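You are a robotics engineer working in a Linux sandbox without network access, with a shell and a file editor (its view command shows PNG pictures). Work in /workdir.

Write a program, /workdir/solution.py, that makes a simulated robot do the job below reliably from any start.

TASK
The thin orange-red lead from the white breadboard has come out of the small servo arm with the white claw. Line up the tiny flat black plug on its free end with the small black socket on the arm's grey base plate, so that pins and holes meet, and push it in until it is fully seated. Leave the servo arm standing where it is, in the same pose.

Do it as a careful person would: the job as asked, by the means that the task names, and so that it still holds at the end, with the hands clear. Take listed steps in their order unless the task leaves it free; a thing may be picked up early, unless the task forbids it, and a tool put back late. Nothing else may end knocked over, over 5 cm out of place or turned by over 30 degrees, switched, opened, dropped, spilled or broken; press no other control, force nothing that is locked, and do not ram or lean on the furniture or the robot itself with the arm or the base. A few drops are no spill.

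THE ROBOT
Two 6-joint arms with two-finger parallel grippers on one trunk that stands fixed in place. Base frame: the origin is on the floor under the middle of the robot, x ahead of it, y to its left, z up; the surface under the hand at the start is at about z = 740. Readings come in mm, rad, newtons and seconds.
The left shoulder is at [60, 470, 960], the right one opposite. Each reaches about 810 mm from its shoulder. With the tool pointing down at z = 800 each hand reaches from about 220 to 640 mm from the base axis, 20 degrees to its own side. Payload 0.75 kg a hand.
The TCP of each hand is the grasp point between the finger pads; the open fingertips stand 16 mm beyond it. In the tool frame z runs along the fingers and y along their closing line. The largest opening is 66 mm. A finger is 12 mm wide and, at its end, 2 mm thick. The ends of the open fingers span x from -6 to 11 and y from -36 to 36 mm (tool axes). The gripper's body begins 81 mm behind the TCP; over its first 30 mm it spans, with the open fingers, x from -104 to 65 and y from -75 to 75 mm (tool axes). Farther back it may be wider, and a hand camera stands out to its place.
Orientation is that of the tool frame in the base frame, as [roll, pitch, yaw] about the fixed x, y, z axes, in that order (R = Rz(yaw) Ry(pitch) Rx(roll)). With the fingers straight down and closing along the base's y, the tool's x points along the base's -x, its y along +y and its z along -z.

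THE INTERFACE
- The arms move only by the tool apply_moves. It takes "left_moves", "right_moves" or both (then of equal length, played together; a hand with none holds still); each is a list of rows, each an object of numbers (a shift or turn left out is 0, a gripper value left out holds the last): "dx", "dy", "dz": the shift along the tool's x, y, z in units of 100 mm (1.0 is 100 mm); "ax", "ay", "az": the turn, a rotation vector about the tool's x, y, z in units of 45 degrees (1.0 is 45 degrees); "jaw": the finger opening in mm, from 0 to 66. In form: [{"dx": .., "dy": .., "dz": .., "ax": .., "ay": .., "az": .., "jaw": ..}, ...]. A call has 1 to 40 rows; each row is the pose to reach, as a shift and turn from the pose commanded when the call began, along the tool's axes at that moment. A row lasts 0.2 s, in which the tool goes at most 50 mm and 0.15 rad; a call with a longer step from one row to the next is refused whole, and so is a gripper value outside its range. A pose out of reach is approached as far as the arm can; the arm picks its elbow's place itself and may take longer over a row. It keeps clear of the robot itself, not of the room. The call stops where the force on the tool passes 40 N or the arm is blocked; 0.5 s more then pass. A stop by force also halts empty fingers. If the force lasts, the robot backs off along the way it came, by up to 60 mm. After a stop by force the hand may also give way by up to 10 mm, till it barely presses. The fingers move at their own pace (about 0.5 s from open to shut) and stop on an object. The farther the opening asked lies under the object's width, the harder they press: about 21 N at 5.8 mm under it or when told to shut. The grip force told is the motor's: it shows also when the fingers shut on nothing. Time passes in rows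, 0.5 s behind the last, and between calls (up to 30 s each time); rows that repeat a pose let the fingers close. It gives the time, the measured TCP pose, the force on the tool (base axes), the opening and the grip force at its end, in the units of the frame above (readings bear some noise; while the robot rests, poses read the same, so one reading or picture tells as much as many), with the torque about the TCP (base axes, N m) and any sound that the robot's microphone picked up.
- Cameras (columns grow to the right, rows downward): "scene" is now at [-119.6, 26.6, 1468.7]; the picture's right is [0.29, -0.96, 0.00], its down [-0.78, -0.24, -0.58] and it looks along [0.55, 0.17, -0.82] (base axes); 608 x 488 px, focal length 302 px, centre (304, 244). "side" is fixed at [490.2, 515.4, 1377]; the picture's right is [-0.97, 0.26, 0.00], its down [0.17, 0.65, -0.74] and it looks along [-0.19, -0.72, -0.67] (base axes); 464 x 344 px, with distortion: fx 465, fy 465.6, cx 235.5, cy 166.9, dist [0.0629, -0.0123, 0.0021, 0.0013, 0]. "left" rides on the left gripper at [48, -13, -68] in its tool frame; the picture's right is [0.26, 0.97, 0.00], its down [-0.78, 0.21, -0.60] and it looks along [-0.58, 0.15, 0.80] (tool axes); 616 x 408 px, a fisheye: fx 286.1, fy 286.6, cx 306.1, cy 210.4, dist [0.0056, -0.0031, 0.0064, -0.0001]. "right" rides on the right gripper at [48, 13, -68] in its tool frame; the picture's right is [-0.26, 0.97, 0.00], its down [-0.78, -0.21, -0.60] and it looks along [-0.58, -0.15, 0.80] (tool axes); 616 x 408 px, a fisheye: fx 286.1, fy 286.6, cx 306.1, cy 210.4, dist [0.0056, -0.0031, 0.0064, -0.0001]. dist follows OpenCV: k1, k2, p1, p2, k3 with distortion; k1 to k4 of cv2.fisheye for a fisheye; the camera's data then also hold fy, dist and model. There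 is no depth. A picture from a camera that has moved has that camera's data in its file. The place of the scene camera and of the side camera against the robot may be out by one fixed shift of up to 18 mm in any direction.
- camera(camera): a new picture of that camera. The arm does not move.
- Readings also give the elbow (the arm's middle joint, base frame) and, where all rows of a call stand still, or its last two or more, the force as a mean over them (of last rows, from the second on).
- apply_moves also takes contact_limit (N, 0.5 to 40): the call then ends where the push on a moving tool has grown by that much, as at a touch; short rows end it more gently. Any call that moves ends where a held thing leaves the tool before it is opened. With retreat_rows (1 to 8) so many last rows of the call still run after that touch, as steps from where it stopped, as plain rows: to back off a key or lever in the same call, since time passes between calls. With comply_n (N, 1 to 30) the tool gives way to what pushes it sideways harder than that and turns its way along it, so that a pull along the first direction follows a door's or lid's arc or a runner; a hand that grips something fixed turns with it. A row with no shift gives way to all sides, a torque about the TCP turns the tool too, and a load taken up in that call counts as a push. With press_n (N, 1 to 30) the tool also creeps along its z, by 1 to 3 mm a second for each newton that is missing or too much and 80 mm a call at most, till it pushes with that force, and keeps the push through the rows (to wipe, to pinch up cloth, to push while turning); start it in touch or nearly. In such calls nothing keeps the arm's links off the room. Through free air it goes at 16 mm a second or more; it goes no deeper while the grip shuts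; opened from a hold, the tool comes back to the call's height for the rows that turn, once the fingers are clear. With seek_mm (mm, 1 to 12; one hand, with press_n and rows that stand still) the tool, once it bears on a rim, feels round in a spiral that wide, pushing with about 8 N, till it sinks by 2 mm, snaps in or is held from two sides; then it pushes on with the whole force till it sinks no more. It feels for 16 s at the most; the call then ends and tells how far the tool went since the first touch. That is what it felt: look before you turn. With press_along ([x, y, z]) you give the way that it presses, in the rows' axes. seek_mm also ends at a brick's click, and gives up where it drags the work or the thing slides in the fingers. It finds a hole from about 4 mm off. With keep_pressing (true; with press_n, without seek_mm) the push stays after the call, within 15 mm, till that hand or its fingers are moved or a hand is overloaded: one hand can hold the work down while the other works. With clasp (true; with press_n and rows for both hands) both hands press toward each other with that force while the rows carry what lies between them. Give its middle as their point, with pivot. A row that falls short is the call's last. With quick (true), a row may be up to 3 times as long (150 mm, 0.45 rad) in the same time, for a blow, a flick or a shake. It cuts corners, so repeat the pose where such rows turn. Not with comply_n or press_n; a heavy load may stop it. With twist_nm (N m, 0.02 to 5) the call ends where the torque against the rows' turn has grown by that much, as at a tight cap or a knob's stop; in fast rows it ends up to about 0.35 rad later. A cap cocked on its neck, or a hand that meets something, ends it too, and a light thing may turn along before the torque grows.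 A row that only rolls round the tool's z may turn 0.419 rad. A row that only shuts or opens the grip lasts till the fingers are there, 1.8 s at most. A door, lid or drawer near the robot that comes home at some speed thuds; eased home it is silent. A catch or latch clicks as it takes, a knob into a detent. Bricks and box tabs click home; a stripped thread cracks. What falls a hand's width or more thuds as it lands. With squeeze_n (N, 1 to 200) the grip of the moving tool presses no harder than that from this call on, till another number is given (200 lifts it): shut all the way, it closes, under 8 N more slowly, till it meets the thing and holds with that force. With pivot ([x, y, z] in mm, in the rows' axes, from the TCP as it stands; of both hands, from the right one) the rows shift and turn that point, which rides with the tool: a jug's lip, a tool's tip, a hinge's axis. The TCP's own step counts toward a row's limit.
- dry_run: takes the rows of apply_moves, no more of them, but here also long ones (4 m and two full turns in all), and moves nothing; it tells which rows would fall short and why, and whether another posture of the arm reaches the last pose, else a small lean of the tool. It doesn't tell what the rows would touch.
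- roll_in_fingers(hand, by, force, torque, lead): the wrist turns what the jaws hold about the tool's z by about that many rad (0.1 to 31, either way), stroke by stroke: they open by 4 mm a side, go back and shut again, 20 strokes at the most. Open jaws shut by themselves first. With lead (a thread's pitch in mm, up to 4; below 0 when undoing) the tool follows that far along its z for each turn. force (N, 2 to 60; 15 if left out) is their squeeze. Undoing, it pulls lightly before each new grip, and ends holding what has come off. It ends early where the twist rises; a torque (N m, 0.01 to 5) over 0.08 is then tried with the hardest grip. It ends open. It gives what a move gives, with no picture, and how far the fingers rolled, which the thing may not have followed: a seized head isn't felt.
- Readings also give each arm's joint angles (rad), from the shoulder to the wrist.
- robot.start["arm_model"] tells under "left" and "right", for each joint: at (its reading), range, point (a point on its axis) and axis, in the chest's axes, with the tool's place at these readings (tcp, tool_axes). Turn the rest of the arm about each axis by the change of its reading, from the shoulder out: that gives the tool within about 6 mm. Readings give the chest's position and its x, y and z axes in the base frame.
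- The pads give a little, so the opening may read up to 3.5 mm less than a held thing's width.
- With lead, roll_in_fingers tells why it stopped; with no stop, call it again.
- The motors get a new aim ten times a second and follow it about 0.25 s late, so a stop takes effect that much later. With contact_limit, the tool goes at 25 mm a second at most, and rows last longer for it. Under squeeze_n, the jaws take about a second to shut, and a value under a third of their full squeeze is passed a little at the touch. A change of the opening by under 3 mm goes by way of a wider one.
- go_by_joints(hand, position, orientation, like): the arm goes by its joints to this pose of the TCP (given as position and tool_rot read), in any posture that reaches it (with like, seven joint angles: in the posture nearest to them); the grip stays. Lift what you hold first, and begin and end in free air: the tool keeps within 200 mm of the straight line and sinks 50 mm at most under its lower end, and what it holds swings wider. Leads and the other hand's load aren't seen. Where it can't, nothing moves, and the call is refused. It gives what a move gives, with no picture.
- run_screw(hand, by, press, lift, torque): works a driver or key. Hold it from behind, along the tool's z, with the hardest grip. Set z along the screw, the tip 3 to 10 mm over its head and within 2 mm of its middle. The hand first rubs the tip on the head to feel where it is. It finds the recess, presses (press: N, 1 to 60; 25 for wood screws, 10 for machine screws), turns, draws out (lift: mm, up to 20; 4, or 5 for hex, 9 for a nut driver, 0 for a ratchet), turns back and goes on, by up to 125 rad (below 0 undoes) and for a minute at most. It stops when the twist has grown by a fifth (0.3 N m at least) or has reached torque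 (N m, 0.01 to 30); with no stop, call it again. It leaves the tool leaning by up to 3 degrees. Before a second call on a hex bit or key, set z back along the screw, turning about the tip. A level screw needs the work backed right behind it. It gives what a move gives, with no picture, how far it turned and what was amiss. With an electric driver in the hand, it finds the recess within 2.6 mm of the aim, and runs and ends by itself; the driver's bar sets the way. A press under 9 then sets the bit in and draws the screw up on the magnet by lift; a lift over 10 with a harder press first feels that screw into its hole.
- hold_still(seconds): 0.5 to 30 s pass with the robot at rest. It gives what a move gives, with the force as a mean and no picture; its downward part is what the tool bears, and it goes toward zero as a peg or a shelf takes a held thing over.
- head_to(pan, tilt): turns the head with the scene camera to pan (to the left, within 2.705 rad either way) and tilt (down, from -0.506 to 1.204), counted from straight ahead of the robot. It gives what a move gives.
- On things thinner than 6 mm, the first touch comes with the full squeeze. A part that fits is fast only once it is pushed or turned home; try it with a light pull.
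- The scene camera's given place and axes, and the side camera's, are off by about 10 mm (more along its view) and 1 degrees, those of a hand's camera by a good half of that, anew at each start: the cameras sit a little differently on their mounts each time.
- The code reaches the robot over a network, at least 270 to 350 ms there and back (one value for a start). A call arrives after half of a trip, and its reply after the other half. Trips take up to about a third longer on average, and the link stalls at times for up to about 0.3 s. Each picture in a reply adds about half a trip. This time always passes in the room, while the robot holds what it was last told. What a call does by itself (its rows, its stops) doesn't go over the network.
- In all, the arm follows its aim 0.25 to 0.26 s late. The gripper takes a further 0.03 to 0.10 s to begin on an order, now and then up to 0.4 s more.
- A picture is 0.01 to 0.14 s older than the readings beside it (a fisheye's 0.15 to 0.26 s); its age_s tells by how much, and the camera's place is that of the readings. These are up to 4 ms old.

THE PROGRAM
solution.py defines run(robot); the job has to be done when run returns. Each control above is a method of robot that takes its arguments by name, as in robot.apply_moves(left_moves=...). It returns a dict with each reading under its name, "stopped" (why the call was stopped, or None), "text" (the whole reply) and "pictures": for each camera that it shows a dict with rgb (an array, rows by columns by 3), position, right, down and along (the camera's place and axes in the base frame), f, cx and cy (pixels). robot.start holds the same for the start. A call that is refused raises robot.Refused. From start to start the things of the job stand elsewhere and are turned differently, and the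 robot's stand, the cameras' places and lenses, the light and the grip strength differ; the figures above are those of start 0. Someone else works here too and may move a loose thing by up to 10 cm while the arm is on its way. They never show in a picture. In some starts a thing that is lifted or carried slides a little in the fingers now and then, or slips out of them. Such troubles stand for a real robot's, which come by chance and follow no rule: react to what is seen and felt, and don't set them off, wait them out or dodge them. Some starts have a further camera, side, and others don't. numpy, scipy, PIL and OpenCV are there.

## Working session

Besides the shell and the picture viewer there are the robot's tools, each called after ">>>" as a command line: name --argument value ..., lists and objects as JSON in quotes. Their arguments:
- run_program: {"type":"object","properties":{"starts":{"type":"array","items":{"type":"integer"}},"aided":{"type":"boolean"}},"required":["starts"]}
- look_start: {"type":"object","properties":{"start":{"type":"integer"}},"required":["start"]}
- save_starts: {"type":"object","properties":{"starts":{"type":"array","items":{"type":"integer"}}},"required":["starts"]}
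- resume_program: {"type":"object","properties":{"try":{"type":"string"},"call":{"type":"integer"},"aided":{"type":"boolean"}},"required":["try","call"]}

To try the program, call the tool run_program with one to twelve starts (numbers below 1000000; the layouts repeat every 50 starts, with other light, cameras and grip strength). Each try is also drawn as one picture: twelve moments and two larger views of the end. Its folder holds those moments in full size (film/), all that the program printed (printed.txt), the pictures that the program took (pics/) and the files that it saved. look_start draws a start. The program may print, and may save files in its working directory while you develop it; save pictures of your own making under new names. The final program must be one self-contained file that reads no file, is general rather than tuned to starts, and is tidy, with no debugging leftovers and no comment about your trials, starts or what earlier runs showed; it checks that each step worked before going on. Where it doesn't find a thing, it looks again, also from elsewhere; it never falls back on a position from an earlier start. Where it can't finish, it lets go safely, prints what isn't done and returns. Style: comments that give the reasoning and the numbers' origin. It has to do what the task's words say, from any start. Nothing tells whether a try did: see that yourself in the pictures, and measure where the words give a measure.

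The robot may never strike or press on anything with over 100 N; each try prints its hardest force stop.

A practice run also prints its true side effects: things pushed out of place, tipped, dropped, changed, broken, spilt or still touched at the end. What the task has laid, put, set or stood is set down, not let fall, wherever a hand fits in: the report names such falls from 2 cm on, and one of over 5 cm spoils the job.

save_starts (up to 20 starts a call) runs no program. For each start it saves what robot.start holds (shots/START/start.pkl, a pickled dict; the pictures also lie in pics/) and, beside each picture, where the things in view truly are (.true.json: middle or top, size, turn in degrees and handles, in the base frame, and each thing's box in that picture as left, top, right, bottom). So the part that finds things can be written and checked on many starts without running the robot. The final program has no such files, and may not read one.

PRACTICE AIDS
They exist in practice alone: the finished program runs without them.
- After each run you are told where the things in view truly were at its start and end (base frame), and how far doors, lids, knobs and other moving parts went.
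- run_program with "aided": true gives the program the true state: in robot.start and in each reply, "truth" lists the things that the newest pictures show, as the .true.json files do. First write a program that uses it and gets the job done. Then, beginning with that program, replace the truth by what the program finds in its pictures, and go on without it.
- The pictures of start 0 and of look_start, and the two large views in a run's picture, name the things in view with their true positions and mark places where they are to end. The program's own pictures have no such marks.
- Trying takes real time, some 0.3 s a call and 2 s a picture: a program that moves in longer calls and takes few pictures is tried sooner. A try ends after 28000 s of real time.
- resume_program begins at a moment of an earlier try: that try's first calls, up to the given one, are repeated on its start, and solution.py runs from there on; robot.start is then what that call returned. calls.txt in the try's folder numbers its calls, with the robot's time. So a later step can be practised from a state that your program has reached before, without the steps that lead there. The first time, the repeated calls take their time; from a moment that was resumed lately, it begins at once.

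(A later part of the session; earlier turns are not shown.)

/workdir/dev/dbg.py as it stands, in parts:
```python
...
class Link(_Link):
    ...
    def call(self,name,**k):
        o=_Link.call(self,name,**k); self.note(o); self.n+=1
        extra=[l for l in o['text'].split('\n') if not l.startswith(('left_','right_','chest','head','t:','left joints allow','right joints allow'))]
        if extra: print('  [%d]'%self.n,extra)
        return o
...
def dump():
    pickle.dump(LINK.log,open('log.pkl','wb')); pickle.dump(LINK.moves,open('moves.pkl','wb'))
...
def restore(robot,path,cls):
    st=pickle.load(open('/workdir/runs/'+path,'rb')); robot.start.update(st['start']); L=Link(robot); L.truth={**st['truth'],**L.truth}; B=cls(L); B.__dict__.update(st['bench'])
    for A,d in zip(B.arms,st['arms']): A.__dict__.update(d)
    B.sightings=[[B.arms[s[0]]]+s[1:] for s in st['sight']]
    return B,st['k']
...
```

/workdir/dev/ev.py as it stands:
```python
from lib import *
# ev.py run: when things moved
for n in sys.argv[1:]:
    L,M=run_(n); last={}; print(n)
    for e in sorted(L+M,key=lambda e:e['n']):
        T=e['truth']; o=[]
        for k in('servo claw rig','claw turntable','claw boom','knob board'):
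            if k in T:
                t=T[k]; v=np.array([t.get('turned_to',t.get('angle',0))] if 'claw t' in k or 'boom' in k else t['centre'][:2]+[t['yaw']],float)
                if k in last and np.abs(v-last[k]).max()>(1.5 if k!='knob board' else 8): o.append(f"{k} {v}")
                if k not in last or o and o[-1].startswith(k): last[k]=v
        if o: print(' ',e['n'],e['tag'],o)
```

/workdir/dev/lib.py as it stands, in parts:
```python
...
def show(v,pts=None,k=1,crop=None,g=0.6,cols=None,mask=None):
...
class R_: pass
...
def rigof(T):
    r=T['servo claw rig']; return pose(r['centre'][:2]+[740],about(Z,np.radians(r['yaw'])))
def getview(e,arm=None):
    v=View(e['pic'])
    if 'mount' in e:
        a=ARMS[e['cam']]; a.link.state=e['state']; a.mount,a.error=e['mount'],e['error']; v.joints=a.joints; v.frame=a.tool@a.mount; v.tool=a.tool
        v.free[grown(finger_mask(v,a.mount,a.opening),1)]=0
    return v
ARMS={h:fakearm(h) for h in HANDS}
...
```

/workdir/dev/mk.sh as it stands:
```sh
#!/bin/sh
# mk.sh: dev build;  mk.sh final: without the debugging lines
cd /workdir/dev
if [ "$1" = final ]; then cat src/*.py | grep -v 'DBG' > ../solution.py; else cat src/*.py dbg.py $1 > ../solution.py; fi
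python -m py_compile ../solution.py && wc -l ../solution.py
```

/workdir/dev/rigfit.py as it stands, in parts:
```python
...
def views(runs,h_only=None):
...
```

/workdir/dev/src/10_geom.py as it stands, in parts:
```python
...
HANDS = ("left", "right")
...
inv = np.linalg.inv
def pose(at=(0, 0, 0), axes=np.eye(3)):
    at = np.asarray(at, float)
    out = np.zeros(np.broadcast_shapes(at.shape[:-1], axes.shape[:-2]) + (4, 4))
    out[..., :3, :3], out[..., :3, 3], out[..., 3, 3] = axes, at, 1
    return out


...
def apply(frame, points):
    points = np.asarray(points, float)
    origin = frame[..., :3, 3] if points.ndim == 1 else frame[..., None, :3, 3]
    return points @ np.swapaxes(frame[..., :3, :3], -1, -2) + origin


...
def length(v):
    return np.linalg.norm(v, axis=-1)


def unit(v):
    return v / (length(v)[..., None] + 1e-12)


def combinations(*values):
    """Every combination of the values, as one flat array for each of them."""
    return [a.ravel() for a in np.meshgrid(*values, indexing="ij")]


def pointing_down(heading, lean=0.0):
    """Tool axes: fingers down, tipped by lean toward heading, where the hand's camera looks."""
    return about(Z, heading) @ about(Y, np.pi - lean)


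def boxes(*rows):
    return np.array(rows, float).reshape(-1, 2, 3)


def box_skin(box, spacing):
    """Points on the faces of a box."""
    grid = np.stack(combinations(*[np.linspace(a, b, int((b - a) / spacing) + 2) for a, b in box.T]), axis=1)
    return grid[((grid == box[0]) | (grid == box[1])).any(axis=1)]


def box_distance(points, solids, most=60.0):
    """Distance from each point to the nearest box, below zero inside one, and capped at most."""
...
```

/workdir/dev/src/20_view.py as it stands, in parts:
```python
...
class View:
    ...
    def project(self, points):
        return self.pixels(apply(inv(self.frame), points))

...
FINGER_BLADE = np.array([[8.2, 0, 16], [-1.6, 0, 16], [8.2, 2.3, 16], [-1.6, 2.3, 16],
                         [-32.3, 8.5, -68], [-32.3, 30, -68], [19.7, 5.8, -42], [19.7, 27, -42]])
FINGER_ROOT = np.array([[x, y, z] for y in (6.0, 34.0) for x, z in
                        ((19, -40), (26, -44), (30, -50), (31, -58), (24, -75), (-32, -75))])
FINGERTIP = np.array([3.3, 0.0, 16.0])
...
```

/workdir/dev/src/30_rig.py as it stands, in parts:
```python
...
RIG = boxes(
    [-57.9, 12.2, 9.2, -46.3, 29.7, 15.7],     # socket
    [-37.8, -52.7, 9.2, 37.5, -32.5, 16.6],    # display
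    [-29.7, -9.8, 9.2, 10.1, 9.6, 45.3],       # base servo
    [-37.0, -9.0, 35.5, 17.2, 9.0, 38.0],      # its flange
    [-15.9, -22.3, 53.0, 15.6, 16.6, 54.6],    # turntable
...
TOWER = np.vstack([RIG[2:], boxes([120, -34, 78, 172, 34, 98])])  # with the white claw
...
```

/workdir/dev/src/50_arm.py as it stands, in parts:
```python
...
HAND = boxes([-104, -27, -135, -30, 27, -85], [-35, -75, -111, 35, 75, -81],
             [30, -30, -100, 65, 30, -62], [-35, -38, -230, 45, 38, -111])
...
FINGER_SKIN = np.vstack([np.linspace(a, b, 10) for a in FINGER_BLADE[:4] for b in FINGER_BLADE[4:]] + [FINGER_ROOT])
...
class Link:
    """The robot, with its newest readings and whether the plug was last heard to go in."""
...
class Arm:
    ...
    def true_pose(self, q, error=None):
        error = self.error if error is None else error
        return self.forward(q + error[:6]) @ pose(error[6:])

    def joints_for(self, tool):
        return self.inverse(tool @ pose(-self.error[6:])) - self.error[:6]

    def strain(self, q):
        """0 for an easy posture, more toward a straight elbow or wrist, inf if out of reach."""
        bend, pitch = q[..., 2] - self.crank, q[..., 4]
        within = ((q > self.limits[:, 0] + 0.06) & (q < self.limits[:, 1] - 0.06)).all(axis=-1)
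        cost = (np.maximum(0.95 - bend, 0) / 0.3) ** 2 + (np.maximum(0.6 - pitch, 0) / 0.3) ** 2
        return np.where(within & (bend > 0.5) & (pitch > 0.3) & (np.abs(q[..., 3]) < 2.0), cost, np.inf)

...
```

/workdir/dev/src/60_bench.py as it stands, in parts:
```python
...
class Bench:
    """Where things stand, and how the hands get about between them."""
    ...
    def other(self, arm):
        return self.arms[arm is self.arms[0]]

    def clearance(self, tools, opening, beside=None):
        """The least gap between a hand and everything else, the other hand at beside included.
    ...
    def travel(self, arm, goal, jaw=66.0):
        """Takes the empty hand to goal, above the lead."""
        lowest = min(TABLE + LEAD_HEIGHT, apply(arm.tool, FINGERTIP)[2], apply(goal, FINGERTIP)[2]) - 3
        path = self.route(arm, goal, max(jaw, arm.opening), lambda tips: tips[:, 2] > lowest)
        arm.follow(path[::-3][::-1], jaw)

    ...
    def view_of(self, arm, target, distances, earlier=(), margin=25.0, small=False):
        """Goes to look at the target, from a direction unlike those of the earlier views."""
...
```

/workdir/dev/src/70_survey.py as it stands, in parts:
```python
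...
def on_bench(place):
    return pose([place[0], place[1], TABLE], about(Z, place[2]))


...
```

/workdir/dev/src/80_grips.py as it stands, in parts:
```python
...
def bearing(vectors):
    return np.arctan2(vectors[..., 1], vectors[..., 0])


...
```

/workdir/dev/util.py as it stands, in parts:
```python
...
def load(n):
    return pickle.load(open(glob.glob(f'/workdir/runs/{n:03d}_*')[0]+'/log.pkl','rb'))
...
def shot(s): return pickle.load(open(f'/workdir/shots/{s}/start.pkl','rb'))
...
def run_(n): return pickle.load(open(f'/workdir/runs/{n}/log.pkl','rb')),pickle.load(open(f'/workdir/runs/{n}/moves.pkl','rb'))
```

View /tmp/a.png

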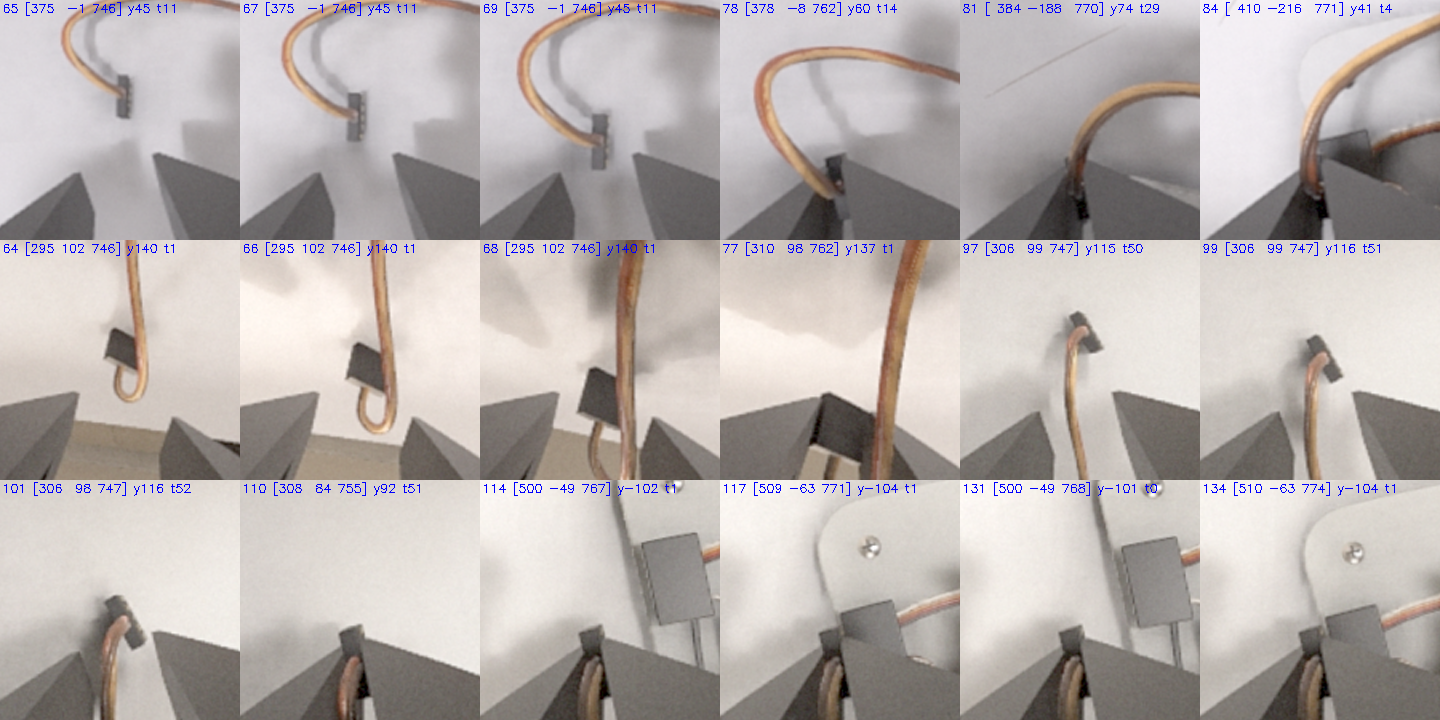

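```bash
cd /workdir/dev; sed -i "s/t.get('turned_to',t.get('angle',0))/t['now']/" ev.py; python ev.py 030_start51 030_start53 030_start56 030_start59; python - <<'E'
from lib import *
for n,a,b in(('030_start53',88,98),('030_start56',123,129),('030_start56',142,147),('030_start56',166,173)):
    L,M=run_(n); e=[e for e in L if e['tag']=='sight_socket'][0]; A=ARMS[e['cam']]; A.error=e['error']; rig=rigof(e['truth'])
    for m in M:
        if a<=m['n']<=b: print(m['n'],m['tag'],apply(inv(rig)@A.true_pose(m['q']),FINGERTIP).round(1),'cmd',apply(inv(rig)@A.true_pose(m['c'][-1]),FINGERTIP).round(1),m['F'],m['w'],(1e3*(m['c'][-1]-m['q'])).round())
    print()
E
```

```text
030_start51
  102 follow ['knob board [551. 226. -61.]']
030_start53
  80 follow ['knob board [538. 170. -65.]']
  90 creep ['claw boom [-2.3]']
  99 follow ['servo claw rig [ 469. -192.   42.]', 'claw turntable [12.2]']
  383 follow ['knob board [499. 152. -90.]']
030_start56
  120 creep ['claw boom [-3.2]']
  121 creep ['claw boom [-7.5]']
  124 creep ['claw boom [-9.6]']
  125 creep ['claw boom [-11.2]']
  126 creep ['claw boom [-14.1]']
  129 creep ['claw boom [-11.2]']
  142 creep ['claw boom [-14.2]']
  163 creep ['claw turntable [-2.2]']
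  164 creep ['servo claw rig [ 478. -116. -102.]']
  165 creep ['servo claw rig [ 480. -117. -102.]']
  166 creep ['servo claw rig [ 477. -118. -100.]', 'claw turntable [-4.9]']
  167 creep ['claw turntable [-2.6]', 'claw boom [-10.3]']
  168 creep ['claw turntable [0.4]', 'claw boom [0.5]']
  173 follow ['servo claw rig [ 475. -118.  -98.]']
030_start59
88 creep [-55.4  23.6  25.5] cmd [-56.   23.2  26.8] [5.2, 3.5, 4.5] 2.3 [-2. -4.  4.  2.  1. -2.]
89 creep [-55.7  23.6  25.3] cmd [-54.4  23.   28.2] [-0.4, -1.0, 4.5] 2.3 [-2. -6. -0.  4.  1.  0.]
90 creep [-55.9  23.5  24.6] cmd [-53.   22.6  26.4] [-12.9, -5.7, 6.5] 2.3 [-2. -1. -6.  5. -0. -3.]
91 creep [-55.1  23.8  24.1] cmd [-52.5  22.5  25. ] [-2.4, -0.7, 5.4] 2.3 [-2.  1. -6.  2. -2. -3.]
92 creep [-54.6  23.6  23.8] cmd [-54.4  22.2  23.4] [-1.5, -0.6, 7.4] 2.3 [-1.  2. -4. -6.  2.  2.]
93 creep [-54.4  23.3  23.5] cmd [-60.   23.2  17.6] [5.7, 1.8, 14.3] 2.3 [ -0.  10.   6. -10.   2.   7.]
94 creep [-54.4  23.2  23.4] cmd [-60.4  22.4  15.6] [1.3, 0.1, 16.3] 2.3 [ -1.  12.   9. -12.  -5.  -1.]
95 creep [-54.4  23.2  23.6] cmd [-54.   22.3  24.4] [-8.4, -3.1, 8.3] 2.3 [-1. -2.  0. -2. -1.  3.]
96 grip [-55.3  22.8  23.5] cmd [-54.   22.3  24.4] [-5.8, -3.2, 8.1] 6.5 [ 1. -3.  0. -2. -6.  6.]
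97 follow [-58.6   4.7  70.6] cmd [-49.8  -0.2  93.5] [-0.5, 0.5, -10.3] 6.5 [ -4. -48. -10.  -1.   3.   0.]

123 creep [-51.1  15.1  23.9] cmd [-54.7  18.9  35.1] [1.6, 2.3, 3.2] 2.2 [ -3. -17.  -3.  -1.  -5.  -6.]
124 creep [-51.3  14.2  22.4] cmd [-52.2  17.5  24.9] [-5.8, -3.9, 7.6] 2.2 [-4. -1. -5. -2. -3. -0.]
125 creep [-51.2  14.   21.9] cmd [-52.5  18.8  26. ] [-15.6, -16.7, 7.4] 2.2 [ -4.  -0. -11.  -8.   0.   2.]
126 creep [-51.   13.4  20. ] cmd [-47.6  14.8  15.5] [-8.8, -6.5, 11.3] 2.2 [-5.  5.  7. -2. -4.  3.]
127 creep [-50.6  13.   19.5] cmd [-45.2  10.2   8.5] [-10.6, -11.7, 12.4] 2.2 [-2. 12. 12.  7. -3.  5.]
128 creep [-50.4  13.2  19.9] cmd [-51.3  14.8  21.1] [-15.5, -16.8, 7.7] 2.2 [-3. -2. -1.  4. -6. -4.]
129 creep [-55.2  15.3  30. ] cmd [-66.5  21.3  63.9] [-0.8, -0.9, -8.2] 2.2 [ -1. -50. -11.   2.  -5.  -4.]

142 creep [-50.7  13.4  20. ] cmd [-54.3  17.5  30.3] [5.7, 9.6, 3.7] 2.2 [ -1. -16.   0.  -9.  -9.   2.]
143 creep [-50.7  13.6  19.6] cmd [-49.3  13.8  16.3] [10.9, 14.7, 13.0] 2.2 [-3.  3.  4.  3. -5.  4.]
144 creep [-50.7  13.6  19.8] cmd [-47.9  13.4  16. ] [8.7, 12.7, 12.3] 2.2 [-4.  3.  5.  7. -1.  3.]
145 creep [-50.7  13.5  19.7] cmd [-45.5   9.3   8.9] [2.8, 3.6, 13.2] 2.2 [-0. 13.  8. 10.  4.  2.]
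146 creep [-50.7  13.4  19.7] cmd [-51.9  14.2  21.9] [-3.2, -1.3, 8.8] 2.2 [-0. -2. -3. -0. -0.  4.]
147 creep [-55.6  15.   27.6] cmd [-60.8  16.   37.6] [-14.7, -17.5, 3.1] 2.2 [  3.  -7. -19.   0.  10.  -5.]

166 creep [-52.4  11.5  20.9] cmd [-57.5  18.2  45.6] [18.3, 19.9, -3.9] 2.2 [ -3. -47.  13.  -8. -14.   4.]
167 creep [-49.6  15.   20.4] cmd [-57.6  16.9  44.7] [16.4, 19.1, -4.2] 2.2 [  4. -48.  16.  -7. -17.  13.]
168 creep [-49.8  14.1  20.4] cmd [-57.8  16.1  44. ] [16.0, 18.0, -4.4] 2.2 [  4. -44.  10.  -8. -11.  16.]
169 creep [-49.6  13.8  20.1] cmd [-44.6   9.9  10.7] [2.1, 0.0, 11.0] 2.2 [-1. 13.  1. 16. 12.  5.]
170 creep [-49.5  14.   20.3] cmd [-50.9  14.5  23.5] [12.2, 14.7, 8.0] 2.2 [-0. -4. -3.  3.  1.  1.]
171 grip [-49.8  13.   19.7] cmd [-50.9  14.5  23.5] [10.0, 14.1, 6.8] 6.3 [-1. -3. -8.  3.  6. 18.]
172 follow [-49.6 -10.9  68.4] cmd [-56.1  -8.7  98.4] [11.7, 15.8, -7.5] 6.1 [  1. -50.  -4.   3.   6.  -8.]
173 follow [   8.8 -121.7  101.6] cmd [   3.7 -120.8  121.4] [8.0, 13.5, -6.1] 66.1 [  0. -42.  -2.   1.  -0.   0.]
```

```bash
cd /workdir/dev; sed -n 78,86p ../runs/030_start53/calls.txt | cut -c1-100; cat > d.py <<'E'
from lib import *
TS=np.vstack([box_skin(b,2.0) for b in TOWER])
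def gaps(T):
    p=apply(inv(T),TS); o=[]
    for b in HAND:
        d=box_distance(p,b[None]); k=np.argmin(d); o.append((d[k],TS[k].round(),p[k].round()))
    return min(o,key=lambda x:x[0])
for n,a,b in(('030_start53',86,100),('030_start56',118,127),('030_start59',60,75),('029_start0',84,95)):
    L,M=run_(n); e=[e for e in L if e['tag']=='sight_socket'][0]; A=ARMS[e['cam']]; A.error=e['error']; rig=rigof(e['truth'])
    r=R_(); r.start=shot(3); B=Bench(Link(r)); B.rig=rig; B.controller=on_bench([2000,0,0])
    st=pickle.load(open(f'../runs/{n}/s.pkl','rb')); B.rig=st['bench']['rig']
    for m in M:
        if a<=m['n']<=b:
            Ts=[A.true_pose(m['q'])]; 
            print(m['n'],m['tag'],'%.1f'%B.clearance(Ts[0],m['w']),*gaps(inv(B.rig)@Ts[0]))
            if n.endswith('53') and m['n']==99:
                for c in m['c']: T=A.true_pose(c+[0,.03,.006,0,0,0]); print('   ',apply(inv(B.rig)@T,FINGERTIP).round(),'%.1f'%B.clearance(T,66),*gaps(inv(B.rig)@T))
    print()
E
python d.py
```

```text
78 143.9 s camera
79 144.6 s camera
80 153.6 s apply_moves
81 154.0 s camera
82 156.9 s apply_moves
83 158.0 s apply_moves
84 158.3 s camera
85 159.8 s apply_moves
86 160.9 s apply_moves
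86 creep 6.2 12.217414855957031 [-13. -22. 103.] [-12.  39. -69.]
87 creep 4.4 11.657203674316406 [-13. -22. 103.] [-11.  38. -69.]
88 creep 4.4 9.984207153320312 [-13. -22. 103.] [-10.  39. -71.]
89 creep 4.7 9.831085205078125 [-13. -22. 103.] [-10.  40. -71.]
90 creep 4.8 9.171890258789062 [-13. -22. 103.] [-10.  40. -72.]
91 creep 4.0 8.697700500488281 [-13. -22. 103.] [-10.  39. -72.]
92 creep 3.5 8.55731201171875 [-13. -22. 103.] [-10.  39. -72.]
93 creep 3.4 8.405097961425781 [-13. -22. 103.] [ -9.  39. -73.]
94 creep 3.3 8.331893920898438 [-13. -22. 103.] [ -9.  39. -73.]
95 creep 3.3 8.495735168457031 [-13. -22. 103.] [ -9.  39. -73.]
96 grip 2.0 8.438957214355469 [-13. -22. 103.] [ -9.  39. -73.]
97 follow 22.5 53.413970947265625 [ -9.  -1. 102.] [ 12.  45. -14.]
99 follow 25.3 60.0 [-30. -10.   9.] [-12.  17. 105.]
    [-57.   8.  74.] 2.0 58.26874542236328 [ -9.   9. 102.] [ 10.  49. -10.]
    [-61.  28.  82.] 8.7 60.0 [-30. -10.   9.] [-56.  23.  76.]
    [-66.  47.  90.] 25.0 60.0 [-30. -10.   9.] [-76.  16.  83.]
    [-66.  53.  78.] 25.2 60.0 [-30. -10.   9.] [-72.  25.  78.]
    [-62.  52.  73.] 25.7 60.0 [-30. -10.   9.] [-54.  31.  85.]
    [-62.  51.  67.] 27.7 60.0 [-30. -10.   9.] [-36.  35.  89.]
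    [-56.  51.  62.] 27.7 60.0 [-30. -10.   9.] [-18.  24.  94.]
    [-56.  51.  62.] 27.7 60.0 [-30. -10.   9.] [-18.  24.  94.]

118 creep 6.9 12.718528747558594 [ 12. -22. 103.] [-10.  65. -68.]
119 creep 6.0 12.637016296386719 [-13. -22. 103.] [-11.  39. -68.]
120 creep 4.6 9.257942199707031 [-13. -22. 103.] [ -9.  39. -72.]
121 creep 5.5 7.238731384277344 [ 12. -22. 103.] [ -8.  64. -74.]
122 creep 5.8 7.313804626464844 [ 12. -22. 103.] [ -8.  65. -74.]
123 creep 6.3 7.6568450927734375 [ 12. -22. 103.] [ -8.  65. -73.]
124 creep 6.3 6.483833312988281 [ 12. -22. 103.] [ -7.  65. -75.]
125 creep 5.9 6.1739349365234375 [ 12. -22. 103.] [ -7.  65. -75.]
126 creep 4.5 4.8225555419921875 [ 12. -22. 103.] [ -6.  65. -76.]
127 creep 4.0 4.7453765869140625 [-13. -22. 103.] [ -6.  40. -76.]

60 follow 11.8 20.375072479248047 [ 12. -22. 103.] [-22.  70. -61.]
61 creep 12.2 21.1759033203125 [ 12. -22. 103.] [-24.  71. -60.]
63 creep 5.6 19.096221923828125 [ 12. -22. 103.] [-22.  64. -62.]
64 creep 5.6 14.722091674804688 [-13. -22. 103.] [-20.  38. -66.]
65 creep 6.2 12.331748962402344 [ 12. -22. 103.] [-21.  64. -69.]
66 creep 6.6 14.162887573242188 [ 12. -22. 103.] [-21.  65. -67.]
67 creep 5.7 12.167617797851562 [ 12. -22. 103.] [-21.  64. -69.]
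68 creep 5.3 10.831390380859375 [ 12. -22. 103.] [-21.  64. -70.]
69 creep 5.1 10.601516723632812 [ 12. -22. 103.] [-20.  64. -70.]
70 creep 5.2 10.494056701660156 [ 12. -22. 103.] [-21.  64. -71.]
71 grip 3.0 10.960487365722656 [-13. -22. 103.] [-21.  39. -70.]
72 follow 21.3 58.59764099121094 [ -9.   9. 102.] [ 9. 42. -9.]
73 follow 36.6 60.0 [-30. -10.   9.] [-28.  -2. 156.]
75 follow 60.0 60.0 [-30. -10.   9.] [-122.  330.  251.]

84 creep 4.1 8.298736572265625 [ 12. -22. 103.] [  7.  64. -73.]
85 creep 3.7 7.545692443847656 [ 12. -22. 103.] [  7.  65. -73.]
86 creep 3.6 7.074363708496094 [ 12. -22. 103.] [  6.  65. -74.]
87 creep 3.2 6.7140350341796875 [ 12. -22. 103.] [  6.  65. -74.]
88 creep 2.6 6.699684143066406 [-13. -22. 103.] [  6.  39. -74.]
89 creep 2.7 6.627342224121094 [-13. -22. 103.] [  6.  39. -74.]
90 creep 3.6 5.845252990722656 [ 12. -22. 103.] [  1.  64. -75.]
91 creep 3.5 5.672050476074219 [ 12. -22. 103.] [  1.  64. -75.]
92 creep 3.4 5.625038146972656 [ 12. -22. 103.] [  1.  64. -75.]
93 grip 2.5 6.405021667480469 [ 12. -22. 103.] [  1.  65. -75.]
94 follow 19.0 50.078948974609375 [-13. -21. 103.] [  4.  40. -20.]
95 follow 37.1 60.0 [-30. -10.   9.] [-35.  12. 147.]
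```

```bash
cd /workdir/dev; cat > d.py <<'E'
from lib import *
import matplotlib; matplotlib.use('Agg'); import matplotlib.pyplot as plt
from scipy.spatial import ConvexHull
fig,ax=plt.subplots(2,4,figsize=(16,9))
def draw(a,P,i,j,c):
    Q=P[:,[i,j]]; h=ConvexHull(Q).vertices; a.fill(*Q[h].T,fc=c,ec=c,alpha=.25)
for col,(n,k) in enumerate((('030_start53',90),('030_start56',120),('030_start59',70),('029_start0',89))):
    L,M=run_(n); e=[e for e in L if e['tag']=='sight_socket'][0]; A=ARMS[e['cam']]; A.error=e['error']
    rig=pickle.load(open(f'../runs/{n}/s.pkl','rb'))['bench']['rig']; m=[m for m in M if m['n']==k][0]; T=inv(rig)@A.true_pose(m['q'])
    for row,i in enumerate((1,0)):
        a=ax[row,col]; a.set_aspect('equal'); a.set_title(n)
        for q,b in enumerate(RIG): draw(a,np.array(list(itertools.product(*b.T))),i,2,'r' if q in(7,8,9,10,13,14,15) else 'k')
        for b in HAND: draw(a,apply(T,list(itertools.product(*b.T))),i,2,'b')
        for s in(1,-1):
            for p in(FINGER_BLADE,FINGER_ROOT): draw(a,apply(T,(p+[0,1.1,0])*[1,s,1]),i,2,'g')
        a.set_xlim(-110,70); a.set_ylim(0,170)
plt.tight_layout(); plt.savefig('/tmp/a.png',dpi=80)
E
python d.py 2>&1 | tail -1
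```

```text
ModuleNotFoundError: No module named 'matplotlib'
```

View /tmp/a.png

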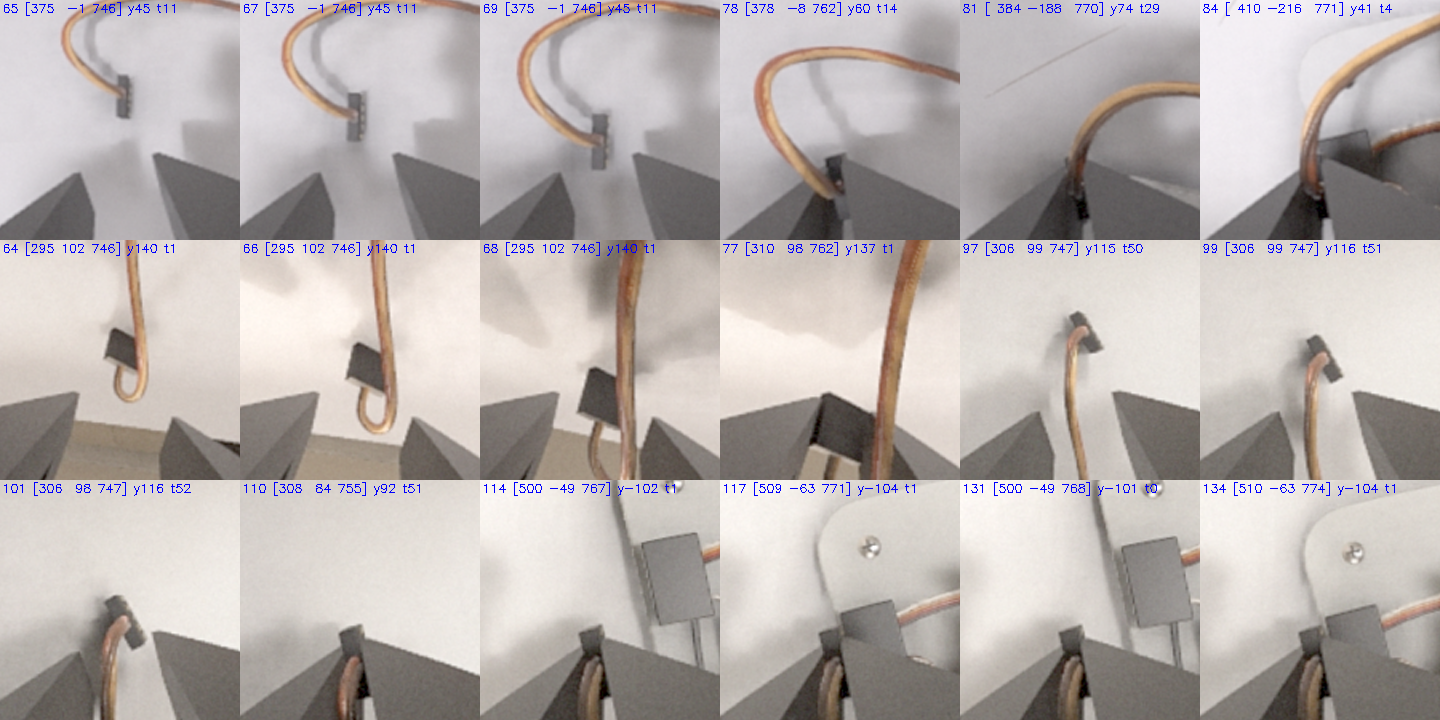

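```bash
cd /workdir/dev; cat > d.py <<'E'
from lib import *
def draw(im,P,i,c):
    Q=np.c_[(P[:,i]+110)*2,(170-P[:,2])*2].astype(np.int32); cv2.polylines(im,[cv2.convexHull(Q)],True,c,1)
cols=[]
for col,(n,k) in enumerate((('030_start53',90),('030_start56',120),('030_start59',70),('029_start0',89))):
    L,M=run_(n); e=[e for e in L if e['tag']=='sight_socket'][0]; A=ARMS[e['cam']]; A.error=e['error']
    rig=pickle.load(open(f'../runs/{n}/s.pkl','rb'))['bench']['rig']; m=[m for m in M if m['n']==k][0]; T=inv(rig)@A.true_pose(m['q']); ims=[]
    print(n,T[:3,0],T[:3,2],rig[:2,3],np.degrees(bearing(rig[:3,0])))
    for row,i in enumerate((1,0)):
        a=np.full((340,360,3),255,np.uint8); ims.append(a)
        for q,b in enumerate(RIG): draw(a,np.array(list(itertools.product(*b.T))),i,(0,0,255) if q in(7,8,9,10,13,14,15) else (0,0,0))
        for b in HAND: draw(a,apply(T,list(itertools.product(*b.T))),i,(255,0,0))
        for s in(1,-1):
            for p in(FINGER_BLADE,FINGER_ROOT): draw(a,apply(T,(p+[0,1.1,0])*[1,s,1]),i,(0,150,0))
    cols.append(np.vstack(ims))
cv2.imwrite('/tmp/a.png',np.hstack(cols))
E
python d.py 2>&1 | tail -4
```

```text
030_start53 [-0.01  0.94  0.35] [ 0.02  0.35 -0.94] [ 462.59 -195.47] 41.3861407528679
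030_start56 [0.02 0.94 0.34] [ 0.01  0.34 -0.94] [ 469.39 -115.27] -103.13366658627903
030_start59 [-0.01  0.98  0.2 ] [-0.    0.2  -0.98] [ 519.9 -166.1] -72.44108433087723
029_start0 [-0.    0.88  0.47] [ 0.    0.47 -0.88] [415.22  -8.67] -150.75848301498667
```

View /tmp/a.png

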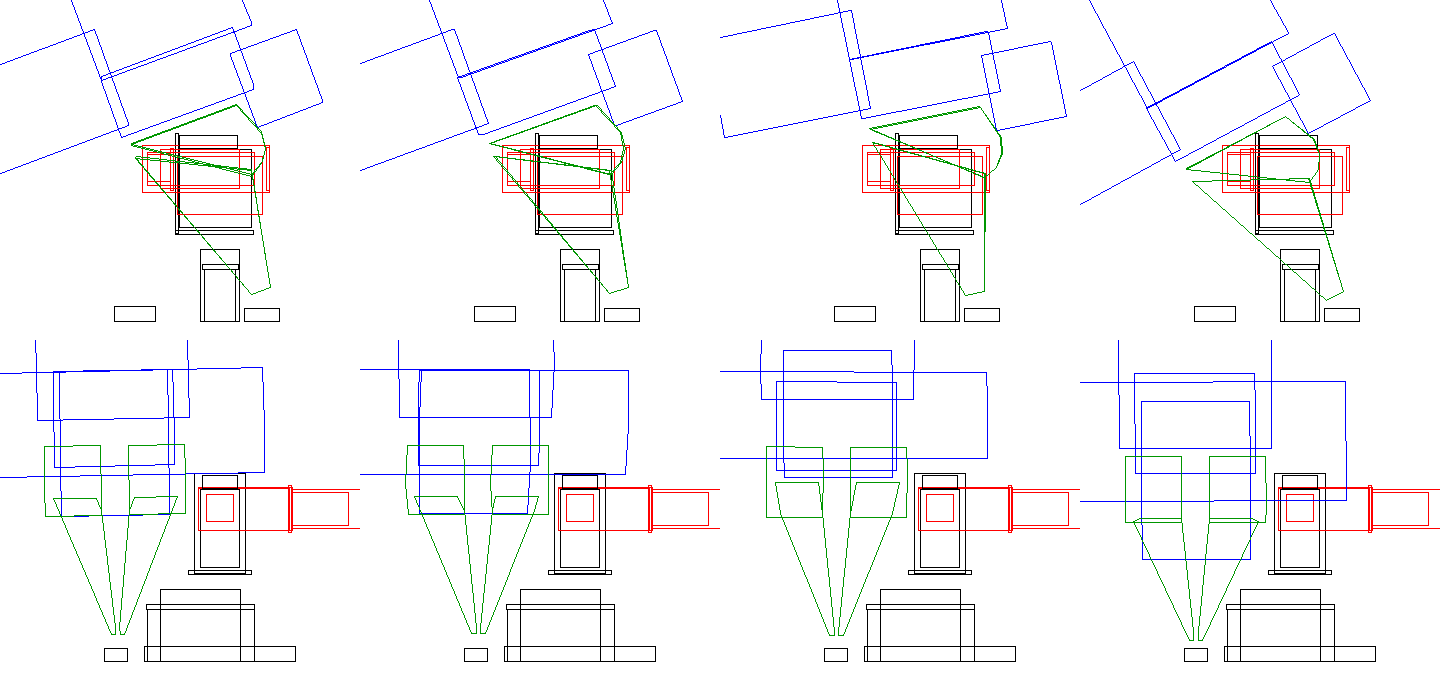

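```bash
cd /workdir/dev; python - <<'E'
p='dbg.py'; s=open(p).read()
s=s.replace("'left joints allow',","'stops so far','left joints allow',")
s+='''def resume(robot,name,call):
    B,_=restore(robot,name+'/s.pkl',Job); B.link.call('hold_still',seconds=0.5); B.link.n=call
    for m in pickle.load(open(f'/workdir/runs/{name}/moves.pkl','rb')):
        if m['n']<=call: B.arms[HANDS.index(m['hand'])].command=m['c'][-1]
    return B
'''
open(p,'w').write(s)
E
cat > y5.py <<'E'
def run(robot):
    B=resume(robot,'030_start56',120); a=B.arms[0]; views=[]
    try:
        for k in range(5):
            views.append(B.view_of(a,apply(B.rig,[10,-20,105]),(170,210,250),views,margin=15.0) if 0 else look(B,a,views))
    except Failed as f: print(f)
    finally: dump()
def look(B,arm,earlier):
    target=apply(B.rig,[10,-20,105])
    heading,lean,distance=combinations(np.radians(np.arange(0,360,10)),(0.9,1.2,1.5,1.7),(170,210,250,300))
    axes=pointing_down(heading,lean); gaze=axes@unit(np.array([-0.25,0.1,1.0]))
    tools=pose(target-distance[:,None]*gaze,axes)@pose(-arm.mount[:3,3])
    heading,lean,distance=combinations(np.radians(np.arange(0,360,10)),(0.6,0.8,1.0,1.2),(170,210,250,300))
    axes=pointing_down(heading,lean); gaze=axes@unit(np.array([-0.5,0.1,1.0]))
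    tools=pose(target-distance[:,None]*gaze,axes)@pose(-arm.mount[:3,3])
    cost=0.02*arm.strain(arm.joints_for(tools))+distance/600+np.abs(gaze[:,2])
    cost-=np.min([np.full(len(gaze),0.8)]+[length(gaze-unit(target-v.frame[:3,3])) for v in earlier],axis=0)
    for b in np.argsort(cost)[:np.isfinite(cost).sum()]:
        if B.clearance(tools[b],66,B.other(arm).tool)>18: B.travel(arm,tools[b]); return arm.look()
E
./mk.sh y5.py
```

```text
1613 ../solution.py
```

>>> resume_program --try "030_start56" --call 120 --aided true

```text
start 56: the program ran to its end; ended at 244 s after 5 calls; force stops 0; side effects: rig plug is still touched; claw pan is still touched; claw tilt is still touched; servo lead is still touched; picture: runs/031_start56/film.png
truly, at the start (base frame, mm): servo lead rig plug middle [341.0, 33.0, 746.0], turned 133.0 degrees; servo claw rig middle [475.0, -115.0, 765.0], turned -103.0 degrees; claw finger middle [424.0, -245.0, 828.0], turned to 17.5 degrees (shut 0.0, open 35.0); claw boom middle [455.0, -158.0, 826.0], turned to -0.0 degrees (shut -25.0, open 50.0); claw wrist middle [446.0, -211.0, 815.0], turned to 0.0 degrees (shut -75.0, open 75.0); claw thumb middle [463.0, -255.0, 828.0], turned to 17.5 degrees (shut 0.0, open 35.0); claw turntable middle [472.0, -114.0, 815.0], turned to -0.0 degrees (shut -75.0, open 75.0); servo lead middle [554.0, 120.0, 766.0]; knob board middle [572.0, 187.0, 760.0], turned -52.0 degrees; crocodile clip middle [600.0, 262.0, 800.0], turned -142.0 degrees; claw wire middle [616.0, 244.0, 798.0]; roll wire middle [603.0, 266.0, 793.0]; pan wire middle [605.0, 265.0, 794.0]; tilt wire middle [649.0, 230.0, 801.0]; crocodile clip middle [658.0, 188.0, 793.0], turned -142.0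 degrees; weight disc middle [648.0, 263.0, 768.0], turned -102.0 degrees
truly, at the end (base frame, mm): servo lead rig plug middle [507.0, -71.0, 763.0], turned -105.0 degrees; servo claw rig middle [475.0, -115.0, 765.0], turned -103.0 degrees; claw turntable middle [472.0, -114.0, 815.0], turned to -0.3 degrees (shut -75.0, open 75.0); claw boom middle [455.0, -157.0, 818.0], turned to -10.4 degrees (shut -25.0, open 50.0); claw wrist middle [447.0, -207.0, 797.0], turned to 0.1 degrees (shut -75.0, open 75.0); claw thumb middle [462.0, -253.0, 803.0], turned to 17.5 degrees (shut 0.0, open 35.0); claw finger middle [424.0, -243.0, 803.0], turned to 17.5 degrees (shut 0.0, open 35.0); servo lead middle [589.0, 105.0, 770.0]; claw knob middle [583.0, 144.0, 769.0], turned to 0.0 degrees (shut -150.0, open 150.0); tilt knob middle [563.0, 169.0, 769.0], turned to -50.0 degrees (shut -150.0, open 150.0); knob board middle [572.0, 187.0, 760.0], turned -52.0 degrees; roll knob middle [544.0, 194.0, 769.0], turned to 0.0 degrees (shut -150.0, open 150.0); pan knob middle [524.0, 219.0, 769.0], turned to 0.0 degrees (shut -150.0, open 150.0); green test lead middle [781.0, -160.0, 763.0]; crocodile clip middle [658.0, 188.0, 793.0], turned -142.0 degrees; claw wire middle [616.0, 244.0, 798.0]
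truly, parts that move: claw finger turns from 0 (shut) to 35 (open) degrees: 17.5 at the start, 17.5 to 17.5 on the way, 17.5 at the end; claw boom turns from -25 (shut) to 50 (open) degrees: -0 at the start, -10.4 to -0 on the way, -10.4 at the end; claw wrist turns from -75 (shut) to 75 (open) degrees: 0 at the start, 0 to 0.1 on the way, 0.1 at the end; claw thumb turns from 0 (shut) to 35 (open) degrees: 17.5 at the start, 17.5 to 17.5 on the way, 17.5 at the end; claw turntable turns from -75 (shut) to 75 (open) degrees: -0 at the start, -0.3 to -0 on the way, -0.3 at the end; claw knob turns from -150 (shut) to 150 (open) degrees: 0 at the start, 0 to 0 on the way, 0 at the end; tilt knob turns from -150 (shut) to 150 (open) degrees: -50 at the start, -50 to -50 on the way, -50 at the end; roll knob turns from -150 (shut) to 150 (open) degrees: 0 at the start, 0 to 0 on the way, 0 at the end
  [123] ['left hand out of reach, approached as far as the arm can: row 19 (row 19: the arm would meet the other arm; short by 9.0 mm and 0.087 rad)', 'the right forearm leant on something, up to 15 N']
  [124] ['the right forearm leant on something, up to 14 N']
[124] the left hand did not get there: out of reach @play<_logged<follow<travel
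```

```bash
cd /workdir/dev; cat > y5.py <<'E'
def run(robot):
    B=resume(robot,'030_start56',27); l,r=B.arms
    try:
        B.travel(l,pose([420,130,1010],pointing_down(-np.pi/2,1.35)))
        for h in (0,np.pi/2,np.pi*.99-1.2,-np.pi/2+.3):
            try:
                B.travel(r,pose([420,-20,950],pointing_down(h,0)),2.3); l.look()
            except Failed as f: print(f)
    except Failed as f: print(f)
    finally: dump()
E
./mk.sh y5.py
```

```text
1604 ../solution.py
```

>>> resume_program --try "030_start56" --call 27

```text
start 56: the program ran to its end; ended at 93 s after 10 calls; force stops 0; side effects: none; picture: runs/032_start56/film.png
truly, at the start (base frame, mm): servo lead rig plug middle [341.0, 33.0, 746.0], turned 133.0 degrees; servo claw rig middle [475.0, -115.0, 765.0], turned -103.0 degrees; claw finger middle [424.0, -245.0, 828.0], turned to 17.5 degrees (shut 0.0, open 35.0); claw boom middle [455.0, -158.0, 826.0], turned to -0.0 degrees (shut -25.0, open 50.0); claw wrist middle [446.0, -211.0, 815.0], turned to 0.0 degrees (shut -75.0, open 75.0); claw thumb middle [463.0, -255.0, 828.0], turned to 17.5 degrees (shut 0.0, open 35.0); claw turntable middle [472.0, -114.0, 815.0], turned to -0.0 degrees (shut -75.0, open 75.0); servo lead middle [554.0, 120.0, 766.0]; knob board middle [572.0, 187.0, 760.0], turned -52.0 degrees; crocodile clip middle [600.0, 262.0, 800.0], turned -142.0 degrees; claw wire middle [616.0, 244.0, 798.0]; roll wire middle [603.0, 266.0, 793.0]; pan wire middle [605.0, 265.0, 794.0]; tilt wire middle [649.0, 230.0, 801.0]; crocodile clip middle [658.0, 188.0, 793.0], turned -142.0 degrees; weight disc middle [648.0, 263.0, 768.0], turned -102.0 degrees
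truly, at the end (base frame, mm): servo lead rig plug middle [341.0, 33.0, 746.0], turned 133.0 degrees; servo claw rig middle [475.0, -115.0, 765.0], turned -103.0 degrees; claw turntable middle [472.0, -114.0, 815.0], turned to -0.0 degrees (shut -75.0, open 75.0); claw boom middle [455.0, -158.0, 826.0], turned to -0.0 degrees (shut -25.0, open 50.0); claw wrist middle [446.0, -211.0, 815.0], turned to 0.0 degrees (shut -75.0, open 75.0); claw finger middle [424.0, -245.0, 828.0], turned to 17.5 degrees (shut 0.0, open 35.0); claw thumb middle [463.0, -255.0, 828.0], turned to 17.5 degrees (shut 0.0, open 35.0); servo lead middle [554.0, 120.0, 766.0]; claw knob middle [583.0, 144.0, 769.0], turned to 0.0 degrees (shut -150.0, open 150.0); knob board middle [572.0, 187.0, 760.0], turned -52.0 degrees; crocodile clip middle [600.0, 262.0, 800.0], turned -142.0 degrees; claw wire middle [616.0, 244.0, 798.0]; roll wire middle [603.0, 266.0, 793.0]; pan wire middle [605.0, 265.0, 794.0]; tilt wire middle [649.0, 230.0, 801.0]; crocodile clip middle [658.0, 188.0, 793.0], turned -142.0 degrees
truly, parts that move: claw finger turns from 0 (shut) to 35 (open) degrees: 17.5 at the start, 17.5 to 17.5 on the way, 17.5 at the end; claw boom turns from -25 (shut) to 50 (open) degrees: -0 at the start, -0 to -0 on the way, -0 at the end; claw wrist turns from -75 (shut) to 75 (open) degrees: 0 at the start, 0 to 0 on the way, 0 at the end; claw thumb turns from 0 (shut) to 35 (open) degrees: 17.5 at the start, 17.5 to 17.5 on the way, 17.5 at the end; claw turntable turns from -75 (shut) to 75 (open) degrees: -0 at the start, -0 to -0 on the way, -0 at the end; claw knob turns from -150 (shut) to 150 (open) degrees: 0 at the start, 0 to 0 on the way, 0 at the end
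```

```bash
cd /workdir/dev; cat > d.py <<'E'
from lib import *
L,M=run_('032_start56'); st=pickle.load(open('../runs/030_start56/s.pkl','rb')); ims=[]
def edges(b):
    C=np.array(list(itertools.product(*b.T))); return np.vstack([np.linspace(a,c,25) for a,c in itertools.combinations(C,2) if (a!=c).sum()==1])
for e in L:
    v=getview(e); A=ARMS['right']; A.link.state=e['state']; A.error=st['arms'][1]['error']; T=A.tool
    P=np.vstack([edges(HAND[1]),edges(HAND[0]),edges(HAND[2]),FINGER_BLADE,FINGER_ROOT,FINGER_BLADE*[1,-1,1],FINGER_ROOT*[1,-1,1]]); c=v.project(apply(T,[0,0,-60]))
    ims.append(show(v,v.project(apply(T,P)),k=2.2,crop=(int(c[0])-160,int(c[1])-125,int(c[0])+160,int(c[1])+125),g=0.5))
ims+=[0*ims[0]]*3
cv2.imwrite('/tmp/a.png',np.vstack([np.hstack(ims[:2]),np.hstack(ims[2:4])]))
E
python d.py
```

```text
(no output)
```

View /tmp/a.png

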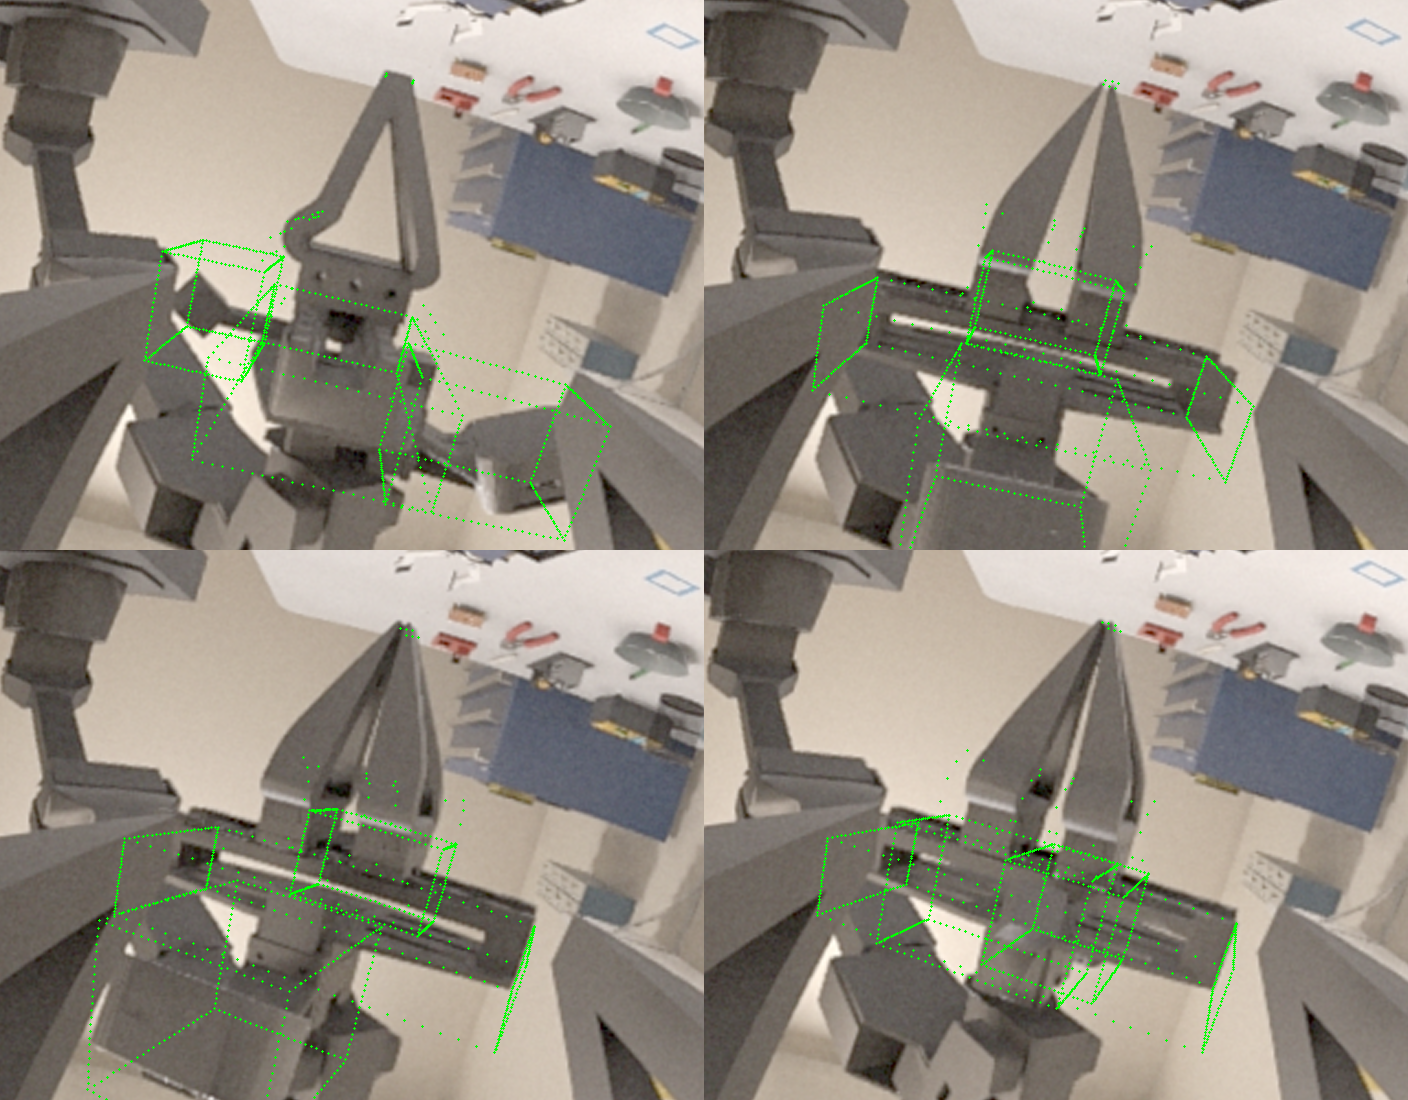

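```bash
cd /workdir/dev; cat > d.py <<'E'
from lib import *
L,M=run_('032_start56'); st=pickle.load(open('../runs/030_start56/s.pkl','rb')); ims=[]
def edges(b):
    C=np.array(list(itertools.product(*b.T))); return np.vstack([np.linspace(a,c,int(length(a-c)/3)+2) for a,c in itertools.combinations(C,2) if (a!=c).sum()==1])
Bx=boxes([-13,-68,-81,-4,68,-75],[-29,-75,-103,11,75,-81])
for e in L:
    v=getview(e); A=ARMS['right']; A.link.state=e['state']; A.error=st['arms'][1]['error']; T=A.tool
    P=[edges(b) for b in Bx]+[np.vstack([FINGER_SKIN+[0,1.1,0],(FINGER_SKIN+[0,1.1,0])*[1,-1,1]])[np.r_[160:172,332:344]]]; c=v.project(apply(T,[0,0,-75]))
    ims.append(show(v,v.project(apply(T,np.vstack(P))),k=3.2,crop=(int(c[0])-110,int(c[1])-60,int(c[0])+110,int(c[1])+80),g=0.45,cols=[(0,0,255)]*len(P[0])+[(0,255,0)]*len(P[1])+[(255,0,0)]*99))
cv2.imwrite('/tmp/a.png',np.vstack([np.hstack(ims[:2]),np.hstack(ims[2:4])]))
E
python d.py
```

```text
(no output)
```

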